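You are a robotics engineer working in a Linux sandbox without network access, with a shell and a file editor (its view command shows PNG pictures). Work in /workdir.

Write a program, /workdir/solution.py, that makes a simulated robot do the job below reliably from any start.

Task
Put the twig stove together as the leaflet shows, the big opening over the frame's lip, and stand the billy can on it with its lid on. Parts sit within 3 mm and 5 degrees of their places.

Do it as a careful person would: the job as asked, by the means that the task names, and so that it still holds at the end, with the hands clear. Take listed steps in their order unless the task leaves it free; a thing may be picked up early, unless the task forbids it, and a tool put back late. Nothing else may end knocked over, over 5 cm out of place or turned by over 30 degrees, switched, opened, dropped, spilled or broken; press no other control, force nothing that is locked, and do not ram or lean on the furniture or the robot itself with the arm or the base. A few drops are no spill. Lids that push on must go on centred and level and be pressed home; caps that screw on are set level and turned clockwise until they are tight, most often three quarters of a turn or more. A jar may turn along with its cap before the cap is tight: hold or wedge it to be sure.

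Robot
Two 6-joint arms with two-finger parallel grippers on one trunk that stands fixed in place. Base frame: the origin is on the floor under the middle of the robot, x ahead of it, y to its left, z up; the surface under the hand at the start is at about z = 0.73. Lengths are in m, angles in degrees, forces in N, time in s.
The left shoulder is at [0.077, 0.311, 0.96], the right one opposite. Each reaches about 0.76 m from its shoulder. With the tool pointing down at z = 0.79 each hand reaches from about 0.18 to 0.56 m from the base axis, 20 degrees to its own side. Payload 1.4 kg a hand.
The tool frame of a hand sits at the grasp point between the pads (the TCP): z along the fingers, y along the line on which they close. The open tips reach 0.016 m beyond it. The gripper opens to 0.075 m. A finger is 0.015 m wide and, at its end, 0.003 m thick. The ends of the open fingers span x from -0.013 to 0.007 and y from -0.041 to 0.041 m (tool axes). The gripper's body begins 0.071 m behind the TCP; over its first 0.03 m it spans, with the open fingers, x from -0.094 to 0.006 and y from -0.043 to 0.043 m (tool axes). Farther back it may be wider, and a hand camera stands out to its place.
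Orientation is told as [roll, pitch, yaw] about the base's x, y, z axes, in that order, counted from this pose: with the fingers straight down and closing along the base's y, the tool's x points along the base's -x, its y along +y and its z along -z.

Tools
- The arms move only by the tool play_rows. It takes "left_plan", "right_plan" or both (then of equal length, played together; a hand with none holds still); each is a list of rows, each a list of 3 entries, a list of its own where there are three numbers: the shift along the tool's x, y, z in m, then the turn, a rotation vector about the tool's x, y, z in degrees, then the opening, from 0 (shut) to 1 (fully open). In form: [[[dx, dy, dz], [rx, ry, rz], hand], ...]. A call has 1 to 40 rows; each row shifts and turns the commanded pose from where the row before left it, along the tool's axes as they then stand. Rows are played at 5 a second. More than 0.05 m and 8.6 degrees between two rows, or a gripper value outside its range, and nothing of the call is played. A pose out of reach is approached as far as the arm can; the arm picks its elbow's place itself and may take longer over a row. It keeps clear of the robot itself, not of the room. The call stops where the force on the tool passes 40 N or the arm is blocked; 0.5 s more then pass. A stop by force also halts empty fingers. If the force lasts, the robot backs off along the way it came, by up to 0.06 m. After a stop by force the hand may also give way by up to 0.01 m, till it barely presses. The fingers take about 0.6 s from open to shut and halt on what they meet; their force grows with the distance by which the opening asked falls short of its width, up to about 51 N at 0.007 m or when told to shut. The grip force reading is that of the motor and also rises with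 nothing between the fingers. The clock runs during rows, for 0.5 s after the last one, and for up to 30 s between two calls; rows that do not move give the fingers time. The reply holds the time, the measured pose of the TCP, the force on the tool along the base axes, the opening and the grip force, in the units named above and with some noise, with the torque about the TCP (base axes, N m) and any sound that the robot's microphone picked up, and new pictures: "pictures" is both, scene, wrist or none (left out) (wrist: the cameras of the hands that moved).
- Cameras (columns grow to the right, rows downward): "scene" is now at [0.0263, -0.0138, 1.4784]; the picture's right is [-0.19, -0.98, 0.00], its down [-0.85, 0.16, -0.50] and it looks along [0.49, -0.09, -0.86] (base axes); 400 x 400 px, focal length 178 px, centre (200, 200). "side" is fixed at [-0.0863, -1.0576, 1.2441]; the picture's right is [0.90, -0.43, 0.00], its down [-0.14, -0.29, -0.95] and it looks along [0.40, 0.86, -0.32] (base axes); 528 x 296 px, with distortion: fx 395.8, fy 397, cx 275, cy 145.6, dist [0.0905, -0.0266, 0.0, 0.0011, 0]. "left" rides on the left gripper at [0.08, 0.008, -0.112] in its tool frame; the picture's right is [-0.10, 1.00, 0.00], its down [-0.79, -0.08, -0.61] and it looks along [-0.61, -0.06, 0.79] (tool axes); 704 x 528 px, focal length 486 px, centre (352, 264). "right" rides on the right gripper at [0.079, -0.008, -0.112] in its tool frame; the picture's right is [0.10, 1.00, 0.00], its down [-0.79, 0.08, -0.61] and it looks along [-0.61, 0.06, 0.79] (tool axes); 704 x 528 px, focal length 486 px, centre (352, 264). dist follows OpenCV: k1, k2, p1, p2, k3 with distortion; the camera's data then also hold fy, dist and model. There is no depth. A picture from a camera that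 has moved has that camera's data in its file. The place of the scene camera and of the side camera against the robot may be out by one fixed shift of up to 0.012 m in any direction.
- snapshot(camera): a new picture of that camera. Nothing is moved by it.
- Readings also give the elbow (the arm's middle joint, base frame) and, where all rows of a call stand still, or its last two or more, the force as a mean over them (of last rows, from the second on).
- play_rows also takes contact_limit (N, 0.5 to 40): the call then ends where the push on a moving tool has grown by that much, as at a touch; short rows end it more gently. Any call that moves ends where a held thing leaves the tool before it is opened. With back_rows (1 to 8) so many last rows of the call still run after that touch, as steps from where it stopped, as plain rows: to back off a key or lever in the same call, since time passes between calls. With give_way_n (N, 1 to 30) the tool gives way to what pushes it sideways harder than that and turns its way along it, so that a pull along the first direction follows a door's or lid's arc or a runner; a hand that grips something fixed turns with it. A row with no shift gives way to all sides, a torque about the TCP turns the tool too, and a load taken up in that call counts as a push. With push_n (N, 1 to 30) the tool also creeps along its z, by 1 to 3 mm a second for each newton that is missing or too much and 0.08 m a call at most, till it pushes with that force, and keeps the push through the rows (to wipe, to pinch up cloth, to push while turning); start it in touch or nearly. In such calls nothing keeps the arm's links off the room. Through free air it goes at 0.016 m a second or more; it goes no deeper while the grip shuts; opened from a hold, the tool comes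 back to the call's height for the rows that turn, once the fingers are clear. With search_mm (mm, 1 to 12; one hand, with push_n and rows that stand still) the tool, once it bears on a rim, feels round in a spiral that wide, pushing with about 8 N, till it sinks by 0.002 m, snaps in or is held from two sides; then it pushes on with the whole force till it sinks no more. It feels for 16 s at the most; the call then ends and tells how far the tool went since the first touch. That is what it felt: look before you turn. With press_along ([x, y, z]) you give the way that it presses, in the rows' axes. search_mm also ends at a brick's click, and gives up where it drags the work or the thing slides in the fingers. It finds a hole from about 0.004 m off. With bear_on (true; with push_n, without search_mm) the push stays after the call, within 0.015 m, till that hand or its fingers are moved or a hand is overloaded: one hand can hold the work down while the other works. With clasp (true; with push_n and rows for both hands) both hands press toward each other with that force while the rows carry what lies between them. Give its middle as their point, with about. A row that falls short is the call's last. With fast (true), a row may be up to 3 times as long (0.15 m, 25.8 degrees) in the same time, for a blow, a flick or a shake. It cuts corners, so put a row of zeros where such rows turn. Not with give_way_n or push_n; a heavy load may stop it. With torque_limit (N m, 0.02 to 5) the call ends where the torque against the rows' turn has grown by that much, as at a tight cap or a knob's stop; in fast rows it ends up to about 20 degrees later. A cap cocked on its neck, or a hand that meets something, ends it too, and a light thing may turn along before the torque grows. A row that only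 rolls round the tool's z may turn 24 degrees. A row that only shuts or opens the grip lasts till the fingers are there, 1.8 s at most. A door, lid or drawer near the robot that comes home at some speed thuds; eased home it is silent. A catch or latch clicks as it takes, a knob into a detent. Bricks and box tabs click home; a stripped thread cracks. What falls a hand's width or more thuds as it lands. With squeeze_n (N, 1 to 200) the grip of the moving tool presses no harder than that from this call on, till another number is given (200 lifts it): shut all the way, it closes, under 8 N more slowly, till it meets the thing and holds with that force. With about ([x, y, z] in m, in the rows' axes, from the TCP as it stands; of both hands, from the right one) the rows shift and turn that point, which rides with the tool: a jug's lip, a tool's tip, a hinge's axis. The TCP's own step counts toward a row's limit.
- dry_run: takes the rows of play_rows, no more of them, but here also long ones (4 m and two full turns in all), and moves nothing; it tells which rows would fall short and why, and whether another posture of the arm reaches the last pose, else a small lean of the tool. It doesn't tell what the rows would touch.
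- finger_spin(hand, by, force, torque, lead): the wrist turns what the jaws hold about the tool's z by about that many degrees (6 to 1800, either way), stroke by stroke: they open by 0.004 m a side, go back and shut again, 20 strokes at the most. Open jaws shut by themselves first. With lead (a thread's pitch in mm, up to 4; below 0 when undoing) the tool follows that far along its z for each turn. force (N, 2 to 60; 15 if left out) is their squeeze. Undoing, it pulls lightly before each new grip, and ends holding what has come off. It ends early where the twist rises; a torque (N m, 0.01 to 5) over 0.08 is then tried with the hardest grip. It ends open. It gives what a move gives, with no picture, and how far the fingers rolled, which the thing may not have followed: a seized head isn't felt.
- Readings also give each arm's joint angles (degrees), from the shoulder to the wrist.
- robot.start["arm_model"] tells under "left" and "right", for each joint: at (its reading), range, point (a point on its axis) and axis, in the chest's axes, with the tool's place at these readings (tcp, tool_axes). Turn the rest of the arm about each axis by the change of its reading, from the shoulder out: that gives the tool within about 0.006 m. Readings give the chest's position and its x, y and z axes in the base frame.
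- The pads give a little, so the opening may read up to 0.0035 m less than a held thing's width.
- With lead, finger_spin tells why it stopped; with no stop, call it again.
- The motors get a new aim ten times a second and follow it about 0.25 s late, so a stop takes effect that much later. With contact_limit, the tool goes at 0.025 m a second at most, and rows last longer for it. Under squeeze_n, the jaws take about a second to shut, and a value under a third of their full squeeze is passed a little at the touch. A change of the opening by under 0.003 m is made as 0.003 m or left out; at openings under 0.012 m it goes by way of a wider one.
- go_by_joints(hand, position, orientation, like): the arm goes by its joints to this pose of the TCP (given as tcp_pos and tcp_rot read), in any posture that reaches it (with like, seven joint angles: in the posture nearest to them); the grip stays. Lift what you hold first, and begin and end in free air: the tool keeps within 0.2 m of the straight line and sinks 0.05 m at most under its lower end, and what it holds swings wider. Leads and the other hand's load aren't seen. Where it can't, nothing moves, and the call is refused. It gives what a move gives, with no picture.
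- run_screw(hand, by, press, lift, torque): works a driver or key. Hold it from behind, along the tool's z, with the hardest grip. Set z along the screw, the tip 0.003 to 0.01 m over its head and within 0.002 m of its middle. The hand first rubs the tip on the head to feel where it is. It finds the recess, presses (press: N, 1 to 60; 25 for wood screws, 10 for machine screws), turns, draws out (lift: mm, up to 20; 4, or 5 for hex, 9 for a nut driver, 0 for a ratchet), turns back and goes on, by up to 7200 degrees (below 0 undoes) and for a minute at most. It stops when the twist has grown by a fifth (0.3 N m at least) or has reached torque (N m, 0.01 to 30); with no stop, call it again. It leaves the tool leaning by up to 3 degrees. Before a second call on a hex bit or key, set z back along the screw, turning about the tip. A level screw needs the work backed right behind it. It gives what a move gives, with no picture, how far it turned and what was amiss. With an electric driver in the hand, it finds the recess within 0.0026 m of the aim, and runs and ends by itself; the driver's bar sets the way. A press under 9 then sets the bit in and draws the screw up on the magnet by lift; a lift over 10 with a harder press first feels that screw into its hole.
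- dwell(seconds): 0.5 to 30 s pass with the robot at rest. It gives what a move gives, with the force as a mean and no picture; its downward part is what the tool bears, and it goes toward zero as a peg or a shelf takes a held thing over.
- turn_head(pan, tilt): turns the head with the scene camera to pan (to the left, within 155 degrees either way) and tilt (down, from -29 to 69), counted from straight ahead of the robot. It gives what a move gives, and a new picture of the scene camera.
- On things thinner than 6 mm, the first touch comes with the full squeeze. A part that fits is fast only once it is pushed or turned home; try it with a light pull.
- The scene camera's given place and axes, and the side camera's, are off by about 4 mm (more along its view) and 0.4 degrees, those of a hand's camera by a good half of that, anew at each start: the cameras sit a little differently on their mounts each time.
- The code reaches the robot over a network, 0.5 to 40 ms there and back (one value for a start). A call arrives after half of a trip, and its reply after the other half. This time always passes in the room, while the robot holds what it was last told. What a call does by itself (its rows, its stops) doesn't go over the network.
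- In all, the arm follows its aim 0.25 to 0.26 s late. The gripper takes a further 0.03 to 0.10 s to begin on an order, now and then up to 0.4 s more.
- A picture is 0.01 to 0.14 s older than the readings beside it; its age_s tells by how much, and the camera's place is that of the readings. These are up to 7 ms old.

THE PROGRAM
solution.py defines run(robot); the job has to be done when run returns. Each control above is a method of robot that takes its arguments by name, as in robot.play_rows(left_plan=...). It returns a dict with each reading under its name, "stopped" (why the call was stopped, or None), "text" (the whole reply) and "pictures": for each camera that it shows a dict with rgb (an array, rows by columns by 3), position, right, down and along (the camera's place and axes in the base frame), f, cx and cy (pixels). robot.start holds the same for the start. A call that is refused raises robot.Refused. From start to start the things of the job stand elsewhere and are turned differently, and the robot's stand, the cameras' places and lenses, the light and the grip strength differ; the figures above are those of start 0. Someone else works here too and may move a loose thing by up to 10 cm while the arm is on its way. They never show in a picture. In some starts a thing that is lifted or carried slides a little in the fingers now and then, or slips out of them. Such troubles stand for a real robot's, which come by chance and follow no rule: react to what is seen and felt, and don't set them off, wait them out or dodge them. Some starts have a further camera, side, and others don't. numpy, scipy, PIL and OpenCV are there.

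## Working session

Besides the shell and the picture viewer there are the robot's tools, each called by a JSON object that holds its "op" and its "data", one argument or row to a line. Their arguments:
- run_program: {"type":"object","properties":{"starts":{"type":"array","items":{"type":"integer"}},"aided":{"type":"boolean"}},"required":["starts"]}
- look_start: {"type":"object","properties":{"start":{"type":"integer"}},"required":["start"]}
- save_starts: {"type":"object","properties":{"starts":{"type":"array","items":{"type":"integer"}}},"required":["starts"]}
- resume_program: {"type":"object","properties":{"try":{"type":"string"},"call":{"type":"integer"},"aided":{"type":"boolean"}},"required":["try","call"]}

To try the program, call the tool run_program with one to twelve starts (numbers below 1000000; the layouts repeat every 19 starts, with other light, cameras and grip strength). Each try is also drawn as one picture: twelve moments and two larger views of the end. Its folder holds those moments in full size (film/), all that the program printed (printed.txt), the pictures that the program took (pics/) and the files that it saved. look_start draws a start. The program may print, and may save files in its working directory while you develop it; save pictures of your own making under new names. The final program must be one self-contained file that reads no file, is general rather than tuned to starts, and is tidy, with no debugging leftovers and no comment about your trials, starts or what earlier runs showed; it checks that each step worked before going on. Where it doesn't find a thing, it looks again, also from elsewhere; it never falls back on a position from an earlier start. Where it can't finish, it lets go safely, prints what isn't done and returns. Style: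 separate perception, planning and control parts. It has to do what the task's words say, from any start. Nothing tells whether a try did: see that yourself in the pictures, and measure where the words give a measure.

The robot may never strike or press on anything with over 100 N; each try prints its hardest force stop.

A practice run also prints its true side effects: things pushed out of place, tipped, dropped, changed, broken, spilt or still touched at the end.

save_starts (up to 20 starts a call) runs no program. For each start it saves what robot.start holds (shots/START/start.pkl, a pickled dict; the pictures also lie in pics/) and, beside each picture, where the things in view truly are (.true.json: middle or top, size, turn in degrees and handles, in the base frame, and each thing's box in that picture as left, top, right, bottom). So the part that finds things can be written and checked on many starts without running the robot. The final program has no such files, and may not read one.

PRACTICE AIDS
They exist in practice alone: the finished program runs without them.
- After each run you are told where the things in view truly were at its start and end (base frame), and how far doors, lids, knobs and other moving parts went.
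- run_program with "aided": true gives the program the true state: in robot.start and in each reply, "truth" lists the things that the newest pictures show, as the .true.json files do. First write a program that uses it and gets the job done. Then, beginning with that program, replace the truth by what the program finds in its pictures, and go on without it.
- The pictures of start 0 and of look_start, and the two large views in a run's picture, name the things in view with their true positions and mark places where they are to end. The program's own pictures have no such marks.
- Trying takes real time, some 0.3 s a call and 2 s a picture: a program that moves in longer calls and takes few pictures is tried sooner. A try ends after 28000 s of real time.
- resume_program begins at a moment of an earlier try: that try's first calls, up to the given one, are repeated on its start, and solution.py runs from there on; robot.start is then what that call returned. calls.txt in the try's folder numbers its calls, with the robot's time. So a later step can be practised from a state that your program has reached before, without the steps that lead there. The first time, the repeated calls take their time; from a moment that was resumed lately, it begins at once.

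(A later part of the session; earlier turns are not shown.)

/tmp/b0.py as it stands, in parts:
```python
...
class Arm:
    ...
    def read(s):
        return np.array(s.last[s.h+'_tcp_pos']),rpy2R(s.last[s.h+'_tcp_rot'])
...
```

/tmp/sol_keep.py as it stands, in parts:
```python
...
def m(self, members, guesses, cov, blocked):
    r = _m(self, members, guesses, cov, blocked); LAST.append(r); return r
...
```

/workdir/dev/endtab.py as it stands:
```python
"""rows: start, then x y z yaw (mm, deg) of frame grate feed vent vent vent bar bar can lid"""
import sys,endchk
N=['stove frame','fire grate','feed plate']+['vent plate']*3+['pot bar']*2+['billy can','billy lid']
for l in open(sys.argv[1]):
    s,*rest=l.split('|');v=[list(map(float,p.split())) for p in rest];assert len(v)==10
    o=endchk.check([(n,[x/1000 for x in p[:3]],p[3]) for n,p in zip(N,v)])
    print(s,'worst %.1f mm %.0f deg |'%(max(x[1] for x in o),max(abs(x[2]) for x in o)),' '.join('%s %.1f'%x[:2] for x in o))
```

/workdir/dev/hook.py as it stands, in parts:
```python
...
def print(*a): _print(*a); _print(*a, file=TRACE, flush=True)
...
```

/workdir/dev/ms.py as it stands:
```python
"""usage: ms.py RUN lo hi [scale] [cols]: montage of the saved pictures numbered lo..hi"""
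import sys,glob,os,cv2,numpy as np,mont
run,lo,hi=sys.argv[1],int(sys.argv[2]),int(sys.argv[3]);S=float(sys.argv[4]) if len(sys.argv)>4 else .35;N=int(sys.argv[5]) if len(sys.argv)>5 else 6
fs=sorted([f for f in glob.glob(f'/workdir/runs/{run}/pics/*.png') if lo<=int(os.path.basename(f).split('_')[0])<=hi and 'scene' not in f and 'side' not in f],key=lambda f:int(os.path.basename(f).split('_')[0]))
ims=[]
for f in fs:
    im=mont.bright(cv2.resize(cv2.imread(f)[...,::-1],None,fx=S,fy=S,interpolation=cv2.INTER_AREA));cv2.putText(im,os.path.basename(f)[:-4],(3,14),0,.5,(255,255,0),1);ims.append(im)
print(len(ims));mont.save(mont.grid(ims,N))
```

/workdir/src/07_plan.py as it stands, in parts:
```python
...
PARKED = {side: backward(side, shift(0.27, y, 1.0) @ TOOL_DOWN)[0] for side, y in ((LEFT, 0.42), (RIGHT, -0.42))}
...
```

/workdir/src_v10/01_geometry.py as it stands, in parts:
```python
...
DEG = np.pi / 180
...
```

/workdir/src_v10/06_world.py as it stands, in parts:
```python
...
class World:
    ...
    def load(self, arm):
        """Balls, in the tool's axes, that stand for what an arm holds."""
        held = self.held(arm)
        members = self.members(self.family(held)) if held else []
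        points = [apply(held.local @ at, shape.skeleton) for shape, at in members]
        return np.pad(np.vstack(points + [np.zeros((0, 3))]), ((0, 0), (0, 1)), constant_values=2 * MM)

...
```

{"op": "run_program", "data": {
  "starts": [187,188,189,190,191,192,193,194,195,196]
}}

```text
start 187: the program ran to its end; ended at 4106 s after 1501 calls; force stops 0; side effects: st grate on the floor; picture: runs/043_start187/film.png
truly, at the start (base frame, m): stove frame middle [0.648, 0.09, 0.78], turned -84.0 degrees; fire grate middle [0.478, -0.074, 0.749], turned -50.0 degrees; feed plate middle [0.446, 0.271, 0.786], turned -83.0 degrees; vent plate middle [0.495, 0.277, 0.786], turned -83.0 degrees; vent plate middle [0.545, 0.283, 0.786], turned -83.0 degrees; vent plate middle [0.595, 0.289, 0.786], turned -83.0 degrees; pot bar middle [0.414, 0.115, 0.747], turned -102.0 degrees; pot bar middle [0.455, 0.106, 0.747], turned -102.0 degrees; billy can middle [0.671, -0.091, 0.764], turned -136.0 degrees; billy lid middle [0.509, -0.219, 0.745], turned 87.0 degrees; flower head middle [0.407, 0.51, 0.738], turned -95.0 degrees; flower head middle [0.407, 0.575, 0.738], turned -86.0 degrees; flower head middle [0.47, 0.51, 0.738], turned -86.0 degrees; flower head middle [0.47, 0.575, 0.738], turned 93.0 degrees; flower head middle [0.533, 0.51, 0.738], turned 93.0 degrees; flower head middle [0.533, 0.575, 0.738], turned -95.0 degrees
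truly, at the end (base frame, m): stove frame middle [0.581, 0.055, 0.78], turned 111.0 degrees; fire grate middle [0.165, -0.875, 0.019], turned 7.0 degrees; feed plate middle [0.444, 0.252, 0.786], turned -75.0 degrees; vent plate middle [0.494, 0.267, 0.786], turned -75.0 degrees; vent plate middle [0.541, 0.279, 0.786], turned -75.0 degrees; vent plate middle [0.589, 0.291, 0.786], turned -75.0 degrees; pot bar middle [0.414, 0.115, 0.747], turned -102.0 degrees; pot bar middle [0.455, 0.106, 0.747], turned -102.0 degrees; billy can middle [0.671, -0.091, 0.764], turned -136.0 degrees; billy lid middle [0.509, -0.219, 0.745], turned 87.0 degrees; flower head middle [0.407, 0.51, 0.738], turned -95.0 degrees; flower head middle [0.47, 0.51, 0.738], turned -86.0 degrees; flower head middle [0.47, 0.575, 0.738], turned 93.0 degrees; flower head middle [0.533, 0.51, 0.738], turned 93.0 degrees; plate holder middle [0.519, 0.273, 0.741], turned -75.0 degrees; flower head middle [0.533, 0.575, 0.738], turned -95.0 degrees
Setback: the frame is not where it was.
Setback: the frame is not where it was.
Setback: the fingers did not get round the pot bar.
Setback: the right arm does not reach that far.
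Setback: the right arm was stopped (stopped in row 40 (right hand): the held thing left the tool; the commanded pose is now the measured one).
Setback: the right arm does not reach that far.
Setback: the grate is nowhere to be seen.
Setback: the grate is nowhere to be seen.
Setback: the grate is nowhere to be seen.
Setback: the grate is nowhere to be seen.
Setback: the grate is nowhere to be seen.
Setback: the grate is nowhere to be seen.
Setback: the grate is nowhere to be seen.
Setback: the grate is nowhere to be seen.
Setback: the grate is nowhere to be seen.
Setback: the grate is nowhere to be seen.
Setback: the grate is nowhere to be seen.
Setback: the grate is nowhere to be seen.
Setback: the grate is nowhere to be seen.
Setback: the grate is nowhere to be seen.
Setback: the grate is nowhere to be seen.
Setback: the grate is nowhere to be seen.
Setback: the grate is nowhere to be seen.
Setback: the grate is nowhere to be seen.
Setback: the grate is nowhere to be seen.
Setback: the grate is nowhere to be seen.
Setback: the grate is nowhere to be seen.
Setback: the grate is nowhere to be seen.
Setback: the grate is nowhere to be seen.
Setback: the grate is nowhere to be seen.
Setback: the grate is nowhere to be seen.
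Setback: the grate is nowhere to be seen.
Setback: the grate is nowhere to be seen.
Setback: the grate is nowhere to be seen.
Setback: the grate is nowhere to be seen.
Setback: the grate is nowhere to be seen.
Setback: the grate is nowhere to be seen.
Setback: the grate is nowhere to be seen.
Setback: the grate is nowhere to be seen.
Setback: the grate is nowhere to be seen.
Setback: the grate is nowhere to be seen.
Setback: the grate is nowhere to be seen.
Setback: the grate is nowhere to be seen.
Not done; not in place: grate, vent plate, vent plate, vent plate, feed plate, pot bar, pot bar, billy can, lid.

start 188: the program ran to its end; ended at 936 s after 489 calls; force stops 0; side effects: none; picture: runs/043_start188/film.png
truly, at the start (base frame, m): stove frame middle [0.514, -0.027, 0.78], turned 178.0 degrees; fire grate middle [0.347, -0.188, 0.749], turned 27.0 degrees; feed plate middle [0.374, 0.141, 0.786], turned -79.0 degrees; vent plate middle [0.423, 0.151, 0.786], turned -79.0 degrees; vent plate middle [0.472, 0.161, 0.786], turned -79.0 degrees; vent plate middle [0.521, 0.171, 0.786], turned -79.0 degrees; pot bar middle [0.309, -0.035, 0.747], turned -61.0 degrees; pot bar middle [0.346, -0.015, 0.747], turned -61.0 degrees; billy can middle [0.511, -0.207, 0.764], turned 79.0 degrees; billy lid middle [0.327, -0.355, 0.745], turned -79.0 degrees; flower head middle [0.307, 0.425, 0.738], turned -86.0 degrees; flower head middle [0.307, 0.36, 0.738], turned -95.0 degrees; flower head middle [0.37, 0.425, 0.738], turned 93.0 degrees; cell tray middle [0.355, 0.565, 0.739], turned -92.0 degrees; flower head middle [0.37, 0.36, 0.738], turned -86.0 degrees; bar rest middle [0.327, -0.025, 0.738], turned -61.0 degrees
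truly, at the end (base frame, m): stove frame middle [0.465, -0.025, 0.78], turned 82.0 degrees; fire grate middle [0.446, -0.022, 0.761], turned 82.0 degrees; feed plate middle [0.499, -0.029, 0.792], turned -98.0 degrees; vent plate middle [0.44, -0.073, 0.792], turned -8.0 degrees; vent plate middle [0.396, -0.014, 0.792], turned -98.0 degrees; vent plate middle [0.455, 0.029, 0.792], turned -8.0 degrees; pot bar middle [0.471, -0.025, 0.843], turned -98.0 degrees; pot bar middle [0.424, -0.017, 0.843], turned -98.0 degrees; billy can middle [0.45, -0.002, 0.892], turned 82.0 degrees; billy lid middle [0.447, -0.023, 0.934], turned 3.0 degrees; flower head middle [0.307, 0.425, 0.738], turned -86.0 degrees; flower head middle [0.307, 0.36, 0.738], turned -95.0 degrees; flower head middle [0.37, 0.425, 0.738], turned 93.0 degrees; flower head middle [0.37, 0.36, 0.738], turned -86.0 degrees; flower head middle [0.433, 0.425, 0.738], turned -95.0 degrees; flower head middle [0.433, 0.36, 0.738], turned 93.0 degrees
The stove is built.

start 189: the program ran to its end; ended at 1349 s after 669 calls; force stops 0; side effects: none; picture: runs/043_start189/film.png
truly, at the start (base frame, m): stove frame middle [0.579, 0.037, 0.78], turned 63.0 degrees; fire grate middle [0.393, -0.08, 0.749], turned -100.0 degrees; feed plate middle [0.455, 0.228, 0.786], turned -67.0 degrees; vent plate middle [0.501, 0.247, 0.786], turned -67.0 degrees; vent plate middle [0.547, 0.267, 0.786], turned -67.0 degrees; vent plate middle [0.593, 0.287, 0.786], turned -67.0 degrees; pot bar middle [0.359, 0.076, 0.747], turned -86.0 degrees; pot bar middle [0.401, 0.079, 0.747], turned -86.0 degrees; billy can middle [0.538, -0.236, 0.764], turned 87.0 degrees; billy lid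 middle [0.395, -0.232, 0.745], turned -56.0 degrees; bar rest middle [0.38, 0.077, 0.738], turned -86.0 degrees; plate holder middle [0.526, 0.258, 0.741], turned -67.0 degrees; flower head middle [0.357, 0.46, 0.738], turned -95.0 degrees; flower head middle [0.42, 0.46, 0.738], turned -86.0 degrees; flower head middle [0.483, 0.46, 0.738], turned 93.0 degrees; flower head middle [0.357, 0.525, 0.738], turned -86.0 degrees
truly, at the end (base frame, m): stove frame middle [0.524, 0.039, 0.78], turned 100.0 degrees; fire grate middle [0.507, 0.036, 0.761], turned -79.0 degrees; feed plate middle [0.557, 0.045, 0.792], turned -80.0 degrees; vent plate middle [0.515, -0.016, 0.792], turned 10.0 degrees; vent plate middle [0.496, 0.087, 0.792], turned 10.0 degrees; vent plate middle [0.455, 0.026, 0.792], turned -80.0 degrees; pot bar middle [0.482, 0.03, 0.843], turned -80.0 degrees; pot bar middle [0.529, 0.04, 0.843], turned -80.0 degrees; billy can middle [0.503, 0.056, 0.892], turned 101.0 degrees; billy lid middle [0.507, 0.036, 0.934], turned 24.0 degrees; flower head middle [0.357, 0.46, 0.738], turned -95.0 degrees; flower head middle [0.357, 0.525, 0.738], turned -86.0 degrees; flower head middle [0.42, 0.46, 0.738], turned -86.0 degrees; flower head middle [0.42, 0.525, 0.738], turned 93.0 degrees; flower head middle [0.483, 0.46, 0.738], turned 93.0 degrees; flower head middle [0.483, 0.525, 0.738], turned -95.0 degrees
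The stove is built.

start 190: the program ran to its end; ended at 1256 s after 647 calls; force stops 0; side effects: none; picture: runs/043_start190/film.png
truly, at the start (base frame, m): stove frame middle [0.543, -0.038, 0.78], turned -68.0 degrees; fire grate middle [0.346, -0.157, 0.749], turned -138.0 degrees; feed plate middle [0.433, 0.131, 0.786], turned -72.0 degrees; vent plate middle [0.48, 0.147, 0.786], turned -72.0 degrees; vent plate middle [0.528, 0.162, 0.786], turned -72.0 degrees; vent plate middle [0.575, 0.178, 0.786], turned -72.0 degrees; pot bar middle [0.3, 0.054, 0.747], turned -101.0 degrees; pot bar middle [0.341, 0.046, 0.747], turned -101.0 degrees; billy can middle [0.528, -0.247, 0.764], turned -173.0 degrees; billy lid middle [0.383, -0.311, 0.745], turned -171.0 degrees; flower head middle [0.307, 0.475, 0.738], turned -86.0 degrees; flower head middle [0.307, 0.41, 0.738], turned -95.0 degrees; flower head middle [0.37, 0.475, 0.738], turned 93.0 degrees; flower head middle [0.37, 0.41, 0.738], turned -86.0 degrees; flower head middle [0.433, 0.475, 0.738], turned -95.0 degrees; flower head middle [0.433, 0.41, 0.738], turned 93.0 degrees
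truly, at the end (base frame, m): stove frame middle [0.457, -0.01, 0.78], turned -82.0 degrees; fire grate middle [0.474, -0.007, 0.761], turned -82.0 degrees; feed plate middle [0.423, -0.015, 0.792], turned -82.0 degrees; vent plate middle [0.482, -0.059, 0.792], turned 8.0 degrees; vent plate middle [0.526, -0.001, 0.792], turned -82.0 degrees; vent plate middle [0.467, 0.044, 0.792], turned 8.0 degrees; pot bar middle [0.498, -0.004, 0.843], turned -82.0 degrees; pot bar middle [0.451, -0.01, 0.843], turned -82.0 degrees; billy can middle [0.477, -0.028, 0.892], turned -82.0 degrees; billy lid middle [0.475, -0.008, 0.934], turned -52.0 degrees; flower head middle [0.307, 0.41, 0.738], turned -95.0 degrees; flower head middle [0.307, 0.475, 0.738], turned -86.0 degrees; flower head middle [0.37, 0.41, 0.738], turned -86.0 degrees; flower head middle [0.37, 0.475, 0.738], turned 93.0 degrees; flower head middle [0.433, 0.41, 0.738], turned 93.0 degrees; flower head middle [0.433, 0.475, 0.738], turned -95.0 degrees
The stove is built.

start 191: the program ran to its end; ended at 991 s after 522 calls; force stops 0; side effects: none; picture: runs/043_start191/film.png
truly, at the start (base frame, m): stove frame middle [0.602, -0.042, 0.78], turned -71.0 degrees; fire grate middle [0.372, -0.22, 0.749], turned -97.0 degrees; feed plate middle [0.381, 0.174, 0.786], turned -106.0 degrees; vent plate middle [0.429, 0.161, 0.786], turned -106.0 degrees; vent plate middle [0.477, 0.147, 0.786], turned -106.0 degrees; vent plate middle [0.525, 0.134, 0.786], turned -106.0 degrees; pot bar middle [0.365, -0.094, 0.747], turned -58.0 degrees; pot bar middle [0.4, -0.072, 0.747], turned -58.0 degrees; billy can middle [0.541, -0.258, 0.764], turned 110.0 degrees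; billy lid middle [0.365, -0.361, 0.745], turned -128.0 degrees; flower head middle [0.357, 0.425, 0.738], turned -86.0 degrees; bar rest middle [0.383, -0.083, 0.738], turned -58.0 degrees; flower head middle [0.357, 0.36, 0.738], turned -95.0 degrees; flower head middle [0.42, 0.425, 0.738], turned 93.0 degrees; flower head middle [0.42, 0.36, 0.738], turned -86.0 degrees; cell tray middle [0.405, 0.565, 0.739], turned -92.0 degrees
truly, at the end (base frame, m): stove frame middle [0.511, -0.044, 0.78], turned -37.0 degrees; fire grate middle [0.522, -0.03, 0.761], turned -37.0 degrees; feed plate middle [0.491, -0.07, 0.792], turned -37.0 degrees; vent plate middle [0.564, -0.062, 0.792], turned -127.0 degrees; vent plate middle [0.481, 0.001, 0.792], turned -127.0 degrees; vent plate middle [0.554, 0.011, 0.792], turned -37.0 degrees; pot bar middle [0.536, -0.01, 0.843], turned -37.0 degrees; pot bar middle [0.507, -0.05, 0.843], turned -37.0 degrees; billy can middle [0.538, -0.041, 0.892], turned -37.0 degrees; billy lid middle [0.521, -0.029, 0.934], turned -43.0 degrees; flower head middle [0.357, 0.425, 0.738], turned -86.0 degrees; flower head middle [0.357, 0.36, 0.738], turned -95.0 degrees; flower head middle [0.42, 0.425, 0.738], turned 93.0 degrees; flower head middle [0.42, 0.36, 0.738], turned -86.0 degrees; flower head middle [0.483, 0.425, 0.738], turned -95.0 degrees; cell tray middle [0.405, 0.565, 0.739], turned -92.0 degrees
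Setback: the vent plate is not seated.
Setback: the feed plate is not where it was.
The stove is built.

start 192: the program ran to its end; ended at 1176 s after 615 calls; force stops 0; side effects: none; picture: runs/043_start192/film.png
truly, at the start (base frame, m): stove frame middle [0.602, 0.02, 0.78], turned -77.0 degrees; fire grate middle [0.387, -0.097, 0.749], turned -93.0 degrees; feed plate middle [0.483, 0.241, 0.786], turned -76.0 degrees; vent plate middle [0.531, 0.253, 0.786], turned -76.0 degrees; vent plate middle [0.58, 0.265, 0.786], turned -76.0 degrees; vent plate middle [0.628, 0.277, 0.786], turned -76.0 degrees; pot bar middle [0.362, 0.162, 0.747], turned -89.0 degrees; pot bar middle [0.404, 0.163, 0.747], turned -89.0 degrees; billy can middle [0.522, -0.181, 0.764], turned 103.0 degrees; billy lid middle [0.368, -0.251, 0.745], turned -112.0 degrees; flower head middle [0.357, 0.46, 0.738], turned -95.0 degrees; flower head middle [0.357, 0.525, 0.738], turned -86.0 degrees; flower head middle [0.42, 0.46, 0.738], turned -86.0 degrees; flower head middle [0.42, 0.525, 0.738], turned 93.0 degrees; flower head middle [0.483, 0.46, 0.738], turned 93.0 degrees; flower head middle [0.483, 0.525, 0.738], turned -95.0 degrees
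truly, at the end (base frame, m): stove frame middle [0.49, 0.052, 0.78], turned -77.0 degrees; fire grate middle [0.507, 0.057, 0.761], turned -77.0 degrees; feed plate middle [0.457, 0.045, 0.792], turned -77.0 degrees; vent plate middle [0.558, 0.069, 0.792], turned -77.0 degrees; vent plate middle [0.519, 0.006, 0.792], turned 13.0 degrees; vent plate middle [0.495, 0.108, 0.792], turned 13.0 degrees; pot bar middle [0.53, 0.063, 0.843], turned -77.0 degrees; pot bar middle [0.484, 0.052, 0.843], turned -77.0 degrees; billy can middle [0.511, 0.037, 0.892], turned -76.0 degrees; billy lid middle [0.508, 0.057, 0.934], turned -128.0 degrees; flower head middle [0.357, 0.46, 0.738], turned -95.0 degrees; flower head middle [0.357, 0.525, 0.738], turned -86.0 degrees; drier end middle [0.592, 0.442, 0.828], turned -90.0 degrees; drier end middle [0.592, 0.498, 0.828], turned 90.0 degrees; bar rest middle [0.381, 0.162, 0.738], turned -88.0 degrees; cell tray middle [0.405, 0.666, 0.739], turned -92.0 degrees
The stove is built.

start 193: the program ran to its end; ended at 897 s after 457 calls; force stops 0; side effects: none; picture: runs/043_start193/film.png
truly, at the start (base frame, m): stove frame middle [0.527, 0.087, 0.78], turned -88.0 degrees; fire grate middle [0.358, -0.127, 0.749], turned 48.0 degrees; feed plate middle [0.407, 0.264, 0.786], turned -101.0 degrees; vent plate middle [0.456, 0.254, 0.786], turned -101.0 degrees; vent plate middle [0.505, 0.245, 0.786], turned -101.0 degrees; vent plate middle [0.554, 0.236, 0.786], turned -101.0 degrees; pot bar middle [0.358, 0.068, 0.747], turned -64.0 degrees; pot bar middle [0.396, 0.086, 0.747], turned -64.0 degrees; billy can middle [0.568, -0.109, 0.764], turned 76.0 degrees; billy lid middle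 [0.371, -0.281, 0.745], turned 174.0 degrees; bar rest middle [0.377, 0.077, 0.738], turned -64.0 degrees; plate holder middle [0.483, 0.249, 0.741], turned -101.0 degrees; flower head middle [0.307, 0.46, 0.738], turned -95.0 degrees; flower head middle [0.37, 0.46, 0.738], turned -86.0 degrees; drier end middle [0.542, 0.442, 0.828], turned -90.0 degrees; flower head middle [0.433, 0.46, 0.738], turned 93.0 degrees
truly, at the end (base frame, m): stove frame middle [0.492, 0.052, 0.78], turned -159.0 degrees; fire grate middle [0.498, 0.035, 0.761], turned 21.0 degrees; feed plate middle [0.48, 0.084, 0.792], turned -159.0 degrees; vent plate middle [0.547, 0.054, 0.792], turned 111.0 degrees; vent plate middle [0.517, -0.013, 0.792], turned -159.0 degrees; vent plate middle [0.449, 0.017, 0.792], turned 111.0 degrees; pot bar middle [0.489, 0.059, 0.843], turned 21.0 degrees; pot bar middle [0.507, 0.013, 0.843], turned 21.0 degrees; billy can middle [0.478, 0.029, 0.892], turned -160.0 degrees; billy lid middle [0.498, 0.036, 0.934], turned 151.0 degrees; flower head middle [0.307, 0.46, 0.738], turned -95.0 degrees; flower head middle [0.307, 0.525, 0.738], turned -86.0 degrees; flower head middle [0.37, 0.46, 0.738], turned -86.0 degrees; flower head middle [0.37, 0.525, 0.738], turned 93.0 degrees; flower head middle [0.433, 0.46, 0.738], turned 93.0 degrees; flower head middle [0.433, 0.525, 0.738], turned -95.0 degrees
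Setback: the frame is not where it was.
The stove is built.

start 194: the program ran to its end; ended at 1747 s after 850 calls; force stops 0; side effects: none; picture: runs/043_start194/film.png
truly, at the start (base frame, m): stove frame middle [0.517, 0.102, 0.78], turned 98.0 degrees; fire grate middle [0.351, -0.074, 0.749], turned 7.0 degrees; feed plate middle [0.469, 0.298, 0.786], turned -80.0 degrees; vent plate middle [0.518, 0.306, 0.786], turned -80.0 degrees; vent plate middle [0.567, 0.315, 0.786], turned -80.0 degrees; vent plate middle [0.616, 0.323, 0.786], turned -80.0 degrees; pot bar middle [0.313, 0.094, 0.747], turned -112.0 degrees; pot bar middle [0.352, 0.078, 0.747], turned -112.0 degrees; billy can middle [0.572, -0.128, 0.764], turned 106.0 degrees; billy lid middle [0.344, -0.207, 0.745], turned -93.0 degrees; bar rest middle [0.332, 0.086, 0.738], turned -112.0 degrees; flower head middle [0.307, 0.51, 0.738], turned -95.0 degrees; flower head middle [0.307, 0.575, 0.738], turned -86.0 degrees; flower head middle [0.37, 0.51, 0.738], turned -86.0 degrees; flower head middle [0.37, 0.575, 0.738], turned 93.0 degrees; flower head middle [0.433, 0.51, 0.738], turned 93.0 degrees
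truly, at the end (base frame, m): stove frame middle [0.498, 0.008, 0.78], turned 97.0 degrees; fire grate middle [0.48, 0.005, 0.761], turned 97.0 degrees; feed plate middle [0.532, 0.012, 0.792], turned -83.0 degrees; vent plate middle [0.487, -0.046, 0.792], turned 7.0 degrees; vent plate middle [0.474, 0.057, 0.792], turned 7.0 degrees; vent plate middle [0.429, 0.0, 0.792], turned -83.0 degrees; pot bar middle [0.457, 0.003, 0.843], turned -83.0 degrees; pot bar middle [0.504, 0.008, 0.843], turned -83.0 degrees; billy can middle [0.478, 0.026, 0.892], turned 98.0 degrees; billy lid middle [0.481, 0.006, 0.934], turned -55.0 degrees; flower head middle [0.307, 0.51, 0.738], turned -95.0 degrees; flower head middle [0.37, 0.51, 0.738], turned -86.0 degrees; flower head middle [0.307, 0.575, 0.738], turned -86.0 degrees; flower head middle [0.433, 0.51, 0.738], turned 93.0 degrees; flower head middle [0.37, 0.575, 0.738], turned 93.0 degrees; drier end middle [0.542, 0.492, 0.828], turned -90.0 degrees
Setback: the frame is not where it was.
Setback: the billy can is not seated.
Setback: the billy can is not seated.
The stove is built.

start 195: the program ran to its end; ended at 916 s after 476 calls; force stops 0; side effects: none; picture: runs/043_start195/film.png
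truly, at the start (base frame, m): stove frame middle [0.578, -0.037, 0.78], turned 129.0 degrees; fire grate middle [0.401, -0.109, 0.749], turned -88.0 degrees; feed plate middle [0.481, 0.231, 0.786], turned -80.0 degrees; vent plate middle [0.53, 0.24, 0.786], turned -80.0 degrees; vent plate middle [0.579, 0.249, 0.786], turned -80.0 degrees; vent plate middle [0.629, 0.258, 0.786], turned -80.0 degrees; pot bar middle [0.349, 0.046, 0.747], turned -95.0 degrees; pot bar middle [0.391, 0.042, 0.747], turned -95.0 degrees; billy can middle [0.555, -0.24, 0.764], turned -106.0 degrees; billy lid middle [0.406, -0.256, 0.745], turned 93.0 degrees; flower head middle [0.357, 0.46, 0.738], turned -95.0 degrees; flower head middle [0.357, 0.525, 0.738], turned -86.0 degrees; bar rest middle [0.37, 0.044, 0.738], turned -95.0 degrees; flower head middle [0.42, 0.46, 0.738], turned -86.0 degrees; flower head middle [0.42, 0.525, 0.738], turned 93.0 degrees; flower head middle [0.483, 0.46, 0.738], turned 93.0 degrees
truly, at the end (base frame, m): stove frame middle [0.512, 0.038, 0.78], turned 104.0 degrees; fire grate middle [0.495, 0.034, 0.761], turned -76.0 degrees; feed plate middle [0.545, 0.046, 0.792], turned -76.0 degrees; vent plate middle [0.507, -0.017, 0.792], turned 14.0 degrees; vent plate middle [0.482, 0.083, 0.792], turned 14.0 degrees; vent plate middle [0.444, 0.021, 0.792], turned -76.0 degrees; pot bar middle [0.518, 0.04, 0.843], turned -76.0 degrees; pot bar middle [0.471, 0.027, 0.843], turned -76.0 degrees; billy can middle [0.489, 0.055, 0.892], turned 105.0 degrees; billy lid middle [0.495, 0.035, 0.934], turned 178.0 degrees; flower head middle [0.357, 0.46, 0.738], turned -95.0 degrees; flower head middle [0.357, 0.525, 0.738], turned -86.0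 degrees; flower head middle [0.42, 0.46, 0.738], turned -86.0 degrees; flower head middle [0.42, 0.525, 0.738], turned 93.0 degrees; flower head middle [0.483, 0.46, 0.738], turned 93.0 degrees; flower head middle [0.483, 0.525, 0.738], turned -95.0 degrees
The stove is built.

start 196: the program ran to its end; ended at 899 s after 468 calls; force stops 0; side effects: none; picture: runs/043_start196/film.png
truly, at the start (base frame, m): stove frame middle [0.532, -0.053, 0.78], turned -80.0 degrees; fire grate middle [0.375, -0.254, 0.749], turned 66.0 degrees; feed plate middle [0.474, 0.194, 0.786], turned -128.0 degrees; vent plate middle [0.513, 0.163, 0.786], turned -128.0 degrees; vent plate middle [0.552, 0.132, 0.786], turned -128.0 degrees; vent plate middle [0.592, 0.102, 0.786], turned -128.0 degrees; pot bar middle [0.354, -0.079, 0.747], turned -79.0 degrees; pot bar middle [0.395, -0.071, 0.747], turned -79.0 degrees; billy can middle [0.511, -0.249, 0.764], turned -91.0 degrees; billy lid middle [0.479, -0.394, 0.745], turned 77.0 degrees; flower head middle [0.307, 0.425, 0.738], turned -86.0 degrees; flower head middle [0.307, 0.36, 0.738], turned -95.0 degrees; flower head middle [0.37, 0.425, 0.738], turned 93.0 degrees; bar rest middle [0.374, -0.075, 0.738], turned -79.0 degrees; flower head middle [0.37, 0.36, 0.738], turned -86.0 degrees; cell tray middle [0.355, 0.565, 0.739], turned -92.0 degrees
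truly, at the end (base frame, m): stove frame middle [0.498, -0.104, 0.78], turned -55.0 degrees; fire grate middle [0.512, -0.094, 0.761], turned 125.0 degrees; feed plate middle [0.471, -0.123, 0.792], turned 125.0 degrees; vent plate middle [0.543, -0.136, 0.792], turned -145.0 degrees; vent plate middle [0.556, -0.063, 0.792], turned 125.0 degrees; vent plate middle [0.483, -0.051, 0.792], turned -145.0 degrees; pot bar middle [0.533, -0.079, 0.843], turned -54.0 degrees; pot bar middle [0.492, -0.106, 0.843], turned -54.0 degrees; billy can middle [0.523, -0.109, 0.892], turned -55.0 degrees; billy lid middle [0.511, -0.093, 0.934], turned 24.0 degrees; flower head middle [0.307, 0.425, 0.738], turned -86.0 degrees; flower head middle [0.307, 0.36, 0.738], turned -95.0 degrees; flower head middle [0.37, 0.425, 0.738], turned 93.0 degrees; flower head middle [0.37, 0.36, 0.738], turned -86.0 degrees; flower head middle [0.433, 0.425, 0.738], turned -95.0 degrees; flower head middle [0.433, 0.36, 0.738], turned 93.0 degrees
Setback: the frame is not where it was.
The stove is built.
```

```bash
cd /workdir; md5sum solution.py; cat > dev/end043.txt <<'E'
188|465 -25 780 82|446 -22 761 82|499 -29 792 -98|440 -73 792 -8|396 -14 792 -98|455 29 792 -8|471 -25 843 -98|424 -17 843 -98|450 -2 892 82|447 -23 934 3
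189|524 39 780 100|507 36 761 -79|557 45 792 -80|515 -16 792 10|496 87 792 10|455 26 792 -80|482 30 843 -80|529 40 843 -80|503 56 892 101|507 36 934 24
190|457 -10 780 -82|474 -7 761 -82|423 -15 792 -82|482 -59 792 8|526 -1 792 -82|467 44 792 8|498 -4 843 -82|451 -10 843 -82|477 -28 892 -82|475 -8 934 -52
191|511 -44 780 -37|522 -30 761 -37|491 -70 792 -37|564 -62 792 -127|481 1 792 -127|554 11 792 -37|536 -10 843 -37|507 -50 843 -37|538 -41 892 -37|521 -29 934 -43
192|490 52 780 -77|507 57 761 -77|457 45 792 -77|558 69 792 -77|519 6 792 13|495 108 792 13|530 63 843 -77|484 52 843 -77|511 37 892 -76|508 57 934 -128
193|492 52 780 -159|498 35 761 21|480 84 792 -159|547 54 792 111|517 -13 792 -159|449 17 792 111|489 59 843 21|507 13 843 21|478 29 892 -160|498 36 934 151
194|498 8 780 97|480 5 761 97|532 12 792 -83|487 -46 792 7|474 57 792 7|429 0 792 -83|457 3 843 -83|504 8 843 -83|478 26 892 98|481 6 934 -55
195|512 38 780 104|495 34 761 -76|545 46 792 -76|507 -17 792 14|482 83 792 14|444 21 792 -76|518 40 843 -76|471 27 843 -76|489 55 892 105|495 35 934 178
196|498 -104 780 -55|512 -94 761 125|471 -123 792 125|543 -136 792 -145|556 -63 792 125|483 -51 792 -145|533 -79 843 -54|492 -106 843 -54|523 -109 892 -55|511 -93 934 24
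E
cd dev; python endtab.py end043.txt | cut -d'|' -f1; cd ..; awk '{d=$2-p; p=$2; if(d>5 && $1<420) printf "%s:%s@%d+%.0f ", $1, substr($4,1,4), $2, d}' runs/043_start187/calls.txt; echo; ls runs/043_start187/pics/*.png | xargs -n1 basename | sort -n | head -110 | sed 's/.png//;s/_left/l/;s/_right/r/' | tr '\n' ' '; cd dev; python ms.py 043_start187 150 300 .27 10
```

```text
a59b782cf061c1bdf905cbddb6cc3f6d  solution.py
188 worst 2.2 mm 0 deg 
189 worst 1.8 mm 1 deg 
190 worst 1.0 mm 0 deg 
191 worst 1.3 mm 0 deg 
192 worst 2.0 mm 1 deg 
193 worst 1.6 mm 1 deg 
194 worst 0.8 mm 1 deg 
195 worst 1.6 mm 1 deg 
196 worst 2.1 mm 1 deg 
4:play@10+6 14:play@37+11 19:play@51+7 21:play@56+5 23:play@62+6 25:play@68+6 27:play@84+15 42:play@120+12 43:play@126+6 48:play@139+10 50:play@154+15 65:play@181+5 67:play@191+10 72:play@207+12 75:play@216+7 77:play@226+10 90:play@248+8 92:play@255+7 94:play@268+13 95:play@273+5 117:play@315+11 118:play@321+6 136:play@347+7 137:play@352+5 145:play@366+6 158:play@386+5 160:play@400+14 164:play@410+6 171:play@426+6 175:play@436+5 179:play@448+6 181:play@458+10 184:play@466+7 186:play@472+5 188:play@478+5 190:play@483+5 206:play@517+5 210:play@528+7 214:play@540+8 216:play@546+5 220:play@556+6 234:play@587+5 238:play@595+6 246:play@613+6 250:play@622+6 252:play@629+6 256:play@641+8 258:play@649+6 262:play@659+7 268:play@673+6 270:play@680+6 272:play@686+6 274:play@694+7 282:play@712+7 286:play@724+8 292:play@738+6 298:play@752+5 314:play@788+6 318:play@799+7 322:play@810+7 326:play@819+5 330:play@830+5 340:play@854+6 344:play@863+6 350:play@878+6 354:play@890+7 358:play@901+8 360:play@907+5 362:play@913+5 364:play@918+5 374:play@940+6 378:play@952+7 380:play@959+7 382:play@966+7 390:play@987+7 394:play@999+8 400:play@1015+6 402:play@1022+7 404:play@1033+10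 407:play@1041+6 411:play@1051+6 413:play@1057+5 415:play@1063+6 419:play@1072+6 
000l 000r 000_scene 000_side 003_scene 006l 008l 011r 013r 016r 020r 023l 026r 029l 032l 035r 038l 041l 054r 058l 062l 065l 068l 070l 085r 089r 091r 095l 097l 100l 103l 114r 117l 121l 125l 142l 146r 149r 151r 157r 163r 167l 168r 172l 173r 175l 177l 189l 197_scene 199l 201l 203_scene 205l 207l 209_scene 211l 214l 217_scene 219l 221l 223_scene 225l 227l 229_scene 231l 233l 235_scene 237l 239l 241_scene 243l 245l 247_scene 249l 251l 253_scene 255l 257l 259_scene 261l 263l 265_scene 267l 269l 271_scene 273l 275l 277_scene 279l 281l 283_scene 285l 287l 289_scene 291l 293l 295_scene 297l 299l 301_scene 303l 305l 307_scene 309l 311l 313_scene 315l 317l 319_scene 321l 44
```

View /workdir/v/a.png

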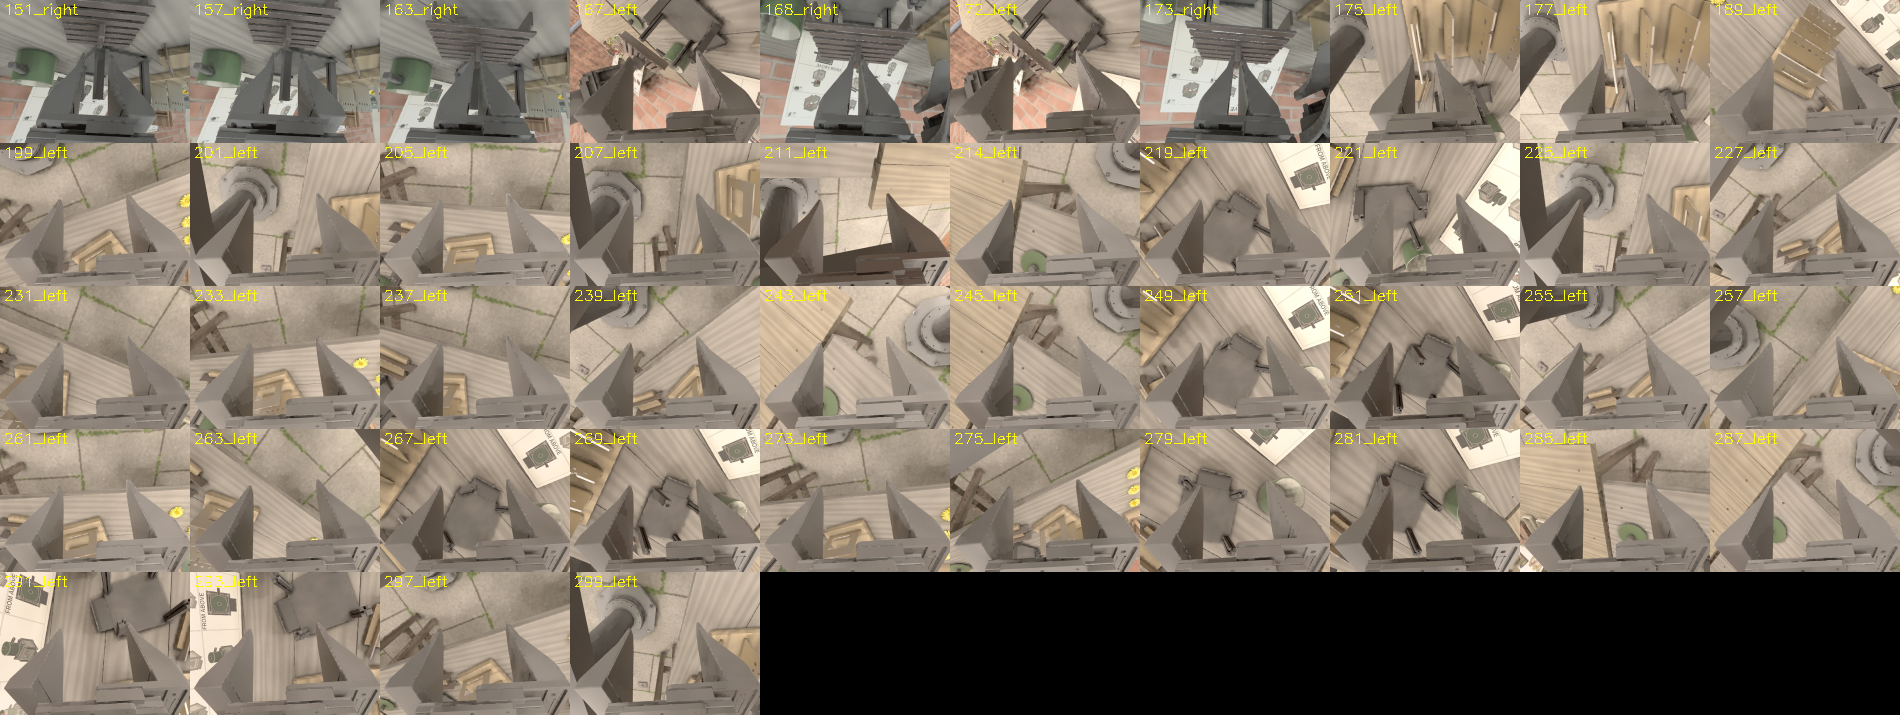

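```bash
cd /workdir; sed -n 144,186p runs/043_start187/calls.txt | awk '{d=$2-p; p=$2; printf "%s:%s@%d+%.1f ", $1, substr($4,1,4), $2, d}'; echo; ls runs/043_start187/film; python - <<'E'
import json,cv2,numpy as np,glob
for f in '163_right 168_right 173_right'.split():
    d=json.load(open(f'runs/043_start187/pics/{f}.json'));print(f,d['position'],d['along'])
ims=[cv2.resize(cv2.imread(f'runs/043_start187/pics/{n}_scene.png'),None,fx=1.6,fy=1.6,interpolation=cv2.INTER_CUBIC) for n in ('003','197','203')]
cv2.imwrite('v/a.png',np.hstack(ims))
E
```

```text
144:snap@360+360.0 145:play@366+6.0 146:snap@366+0.0 147:play@367+1.9 148:snap@368+0.1 149:play@369+1.9 150:play@370+0.9 151:play@372+2.0 152:play@374+1.5 153:play@375+1.6 154:play@376+0.9 155:play@377+1.0 156:play@379+1.5 157:play@381+2.0 158:play@386+5.4 159:snap@386+0.0 160:play@400+14.2 161:play@402+1.2 162:play@403+1.5 163:play@404+1.0 164:play@410+6.0 165:play@412+1.7 166:turn@413+1.1 167:play@416+3.0 168:snap@416+0.1 169:play@420+4.2 170:snap@420+0.1 171:play@426+5.6 172:turn@427+1.0 173:play@430+3.5 174:snap@430+0.0 175:play@436+5.3 176:snap@436+0.1 177:play@440+4.2 178:turn@441+1.1 179:play@448+6.5 180:snap@448+0.0 181:play@458+10.0 182:play@459+1.1 183:snap@459+0.0 184:play@466+7.4 185:turn@467+1.1 186:play@472+5.2 
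00_0s.png
01_2722s.png
02_3062s.png
03_3325s.png
04_3510s.png
05_3611s.png
06_3752s.png
07_3846s.png
08_3916s.png
09_3985s.png
10_4034s.png
11_4106s.png
163_right [0.3772, -0.1747, 0.837] [0.657, 0.6471, -0.3868]
168_right [0.4294, -0.0236, 0.9497] [0.8493, 0.38, -0.3665]
173_right [0.4409, -0.0108, 0.9476] [0.878, 0.3924, -0.2739]
```

View /workdir/v/a.png

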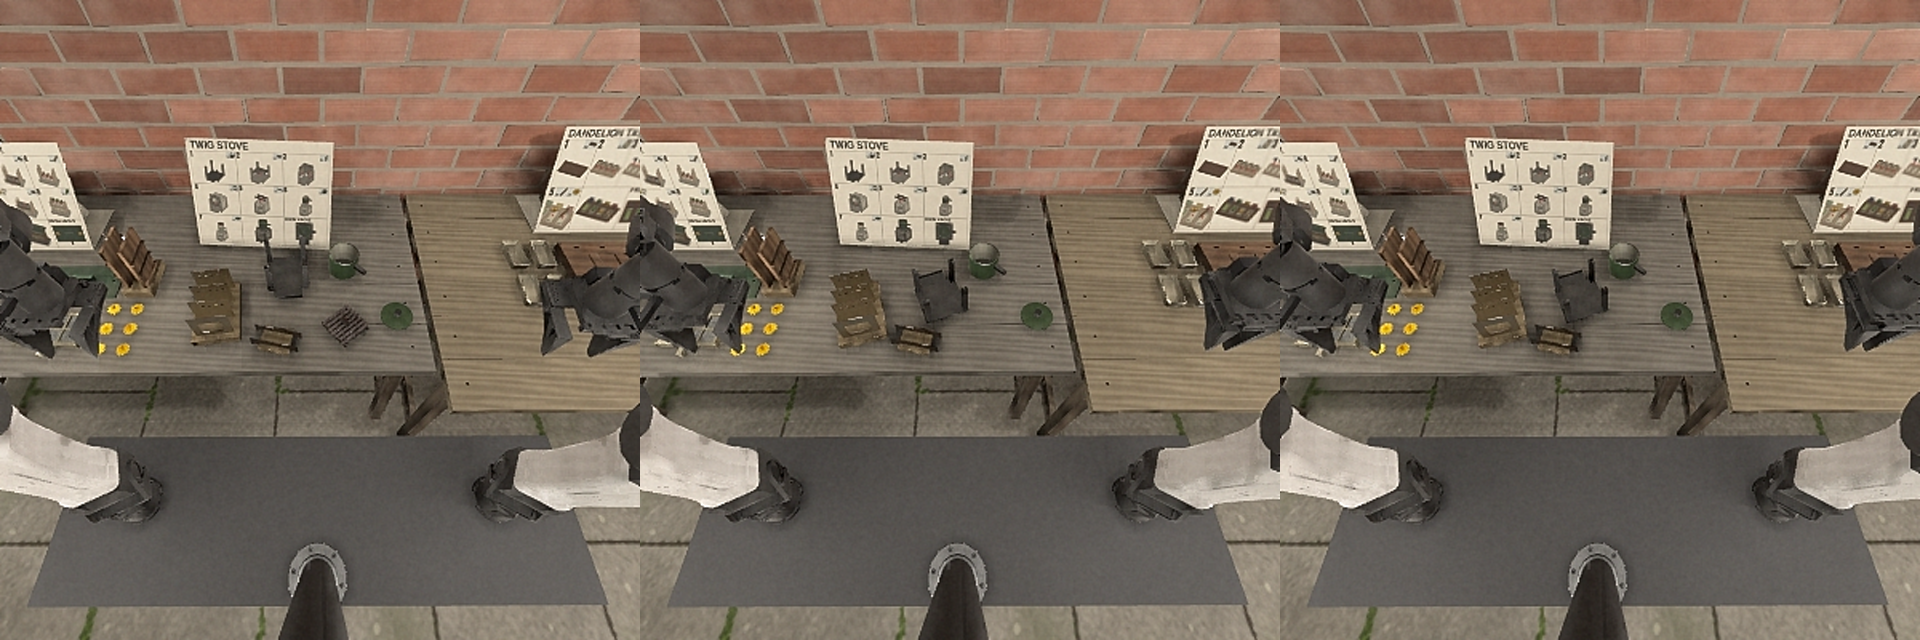

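```bash
cd /workdir/dev; cat > r7.py <<'E'
from lib import *
import os
tot=0
for d in sorted(glob.glob('/workdir/runs/03[2-9]_start*')+glob.glob('/workdir/runs/042_start*')):
    if not os.path.exists(d+'/log.pkl'): continue
    L,M=pickle.load(open(d+'/log.pkl','rb'));tot+=1
    hits=[(m['side'][0],m['pic']) for m in M if m['held'] and abs(m['aim']-PARKED[m['side']]).max()<12*DEG]
    if hits:
        tr=open(d+'/trace.txt').read().split('\n');why=[]
        for s,n in hits:
            i=max(k for k,l in enumerate(tr) if f'#{n} ' in l);why.append((s,n,[' '.join(l.split()[1:4]) for l in tr[i+1:i+4]]))
        print(os.path.basename(d),why)
print(tot)
E
python r7.py; grep -c . /dev/null; cd ..; for d in runs/039_start* runs/042_start*; do awk -v d=$d '/ put_back /{n++} END{if(n) print d, n, "put_backs"}' $d/trace.txt; done; sed -n 1,57p src/05_survey.py
```

```text
034_start91 [('r', 31, ['slide frame by', 'grasp left frame', 'hover left tilt50'])]
63
0
runs/039_start132 3 put_backs
runs/039_start143 1 put_backs
runs/039_start148 3 put_backs
runs/042_start168 2 put_backs


# ======================================================================================================
# Perception: likely places of a thing in the head camera's picture
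# ======================================================================================================

Tint = namedtuple('Tint', 'mean scatter')            # log brightness, red over green, green over blue
Blob = namedtuple('Blob', 'tint height radius')

BENCH_TINT = Tint((0, 0, 0), (0.13, 0.017, 0.022))
IRON = Tint((-0.42, -0.01, -0.04), (0.13, 0.017, 0.025))
RUST = Tint((-0.29, 0.04, -0.03), (0.14, 0.02, 0.025))
TAN = Tint((-0.21, 0.08, 0.17), (0.2, 0.03, 0.06))
GREEN = Tint((-0.35, -0.16, 0.16), (0.22, 0.07, 0.07))

CELL = 5 * MM
WORK_MIDDLE, WORK_RADIUS = (0.48, 0.0), 0.52         # the kit lies before the robot
BENCH_GRID = np.stack(np.meshgrid(np.arange(0.2, 0.8, CELL), np.arange(-0.56, 0.56, CELL), indexing='ij'), -1)


def bench_colours(picture, height):
    """For each cell of the bench the colour that shows at that height over it, against the bench's own."""
    points = np.dstack([BENCH_GRID, np.full(BENCH_GRID.shape[:2], BENCH_Z + height)])
    pixels = project(picture, apply(inverse(camera_pose(picture)), points)).astype(np.float32)
    image = cv2.remap(picture['rgb'].astype(np.float32), pixels, None, cv2.INTER_LINEAR)
    red, green, blue = np.moveaxis(np.log(cv2.GaussianBlur(image, (0, 0), 1) + 8), -1, 0)
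    colours = np.dstack([(red + green + blue) / 3, red - green, green - blue])
    return colours - np.median(colours[(abs(BENCH_GRID - WORK_MIDDLE) < (0.17, 0.35)).all(-1)], 0)


def likeness(colours, tint):
    return np.exp(-0.5 * (((colours - tint.mean) / tint.scatter) ** 2).sum(-1))


def free_to_the_left(picture, outline):
    """The y up to which the bench is bare to the left of the things that have these outline points."""
    eye = np.array(picture['position'])
    shadow = eye + (outline - eye) * (BENCH_Z - eye[2]) / (outline[:, 2:] - eye[2])
    x, y = np.moveaxis(BENCH_GRID, -1, 0)
    strip = (y > shadow[:, 1].max() + 20 * MM) & (abs(x - 0.51) < 0.14)
    coloured = np.linalg.norm(bench_colours(picture, 0)[..., 1:], axis=-1) > 0.08
    taken = (coloured & strip).sum(0) >= 3
    return y[0, taken.argmax() if taken.any() else -1] - 10 * MM


def likely_place(picture, blob, tints, taken):
    """The bench point at which a blob of these tints stands out most; taken are (point, radius) to skip."""
    colours = bench_colours(picture, blob.height)
    own = np.max([likeness(colours, tint) for tint in tints], 0)
    share = own / (own + likeness(colours, BENCH_TINT) + 0.03)
    distance = np.hypot(*np.mgrid[-30:31, -30:31]) * CELL
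    disc, ring = distance < blob.radius, abs(distance - 1.5 * blob.radius - 10 * MM) < 10 * MM
    score = cv2.filter2D(share, -1, disc / disc.sum() - ring / ring.sum())
    score *= np.exp(-(np.linalg.norm(BENCH_GRID - WORK_MIDDLE, axis=-1) / WORK_RADIUS) ** 16)
    for point, radius in taken:
        score[np.linalg.norm(BENCH_GRID - point, axis=-1) < radius] = -1
    return BENCH_GRID[np.unravel_index(score.argmax(), score.shape)]
```

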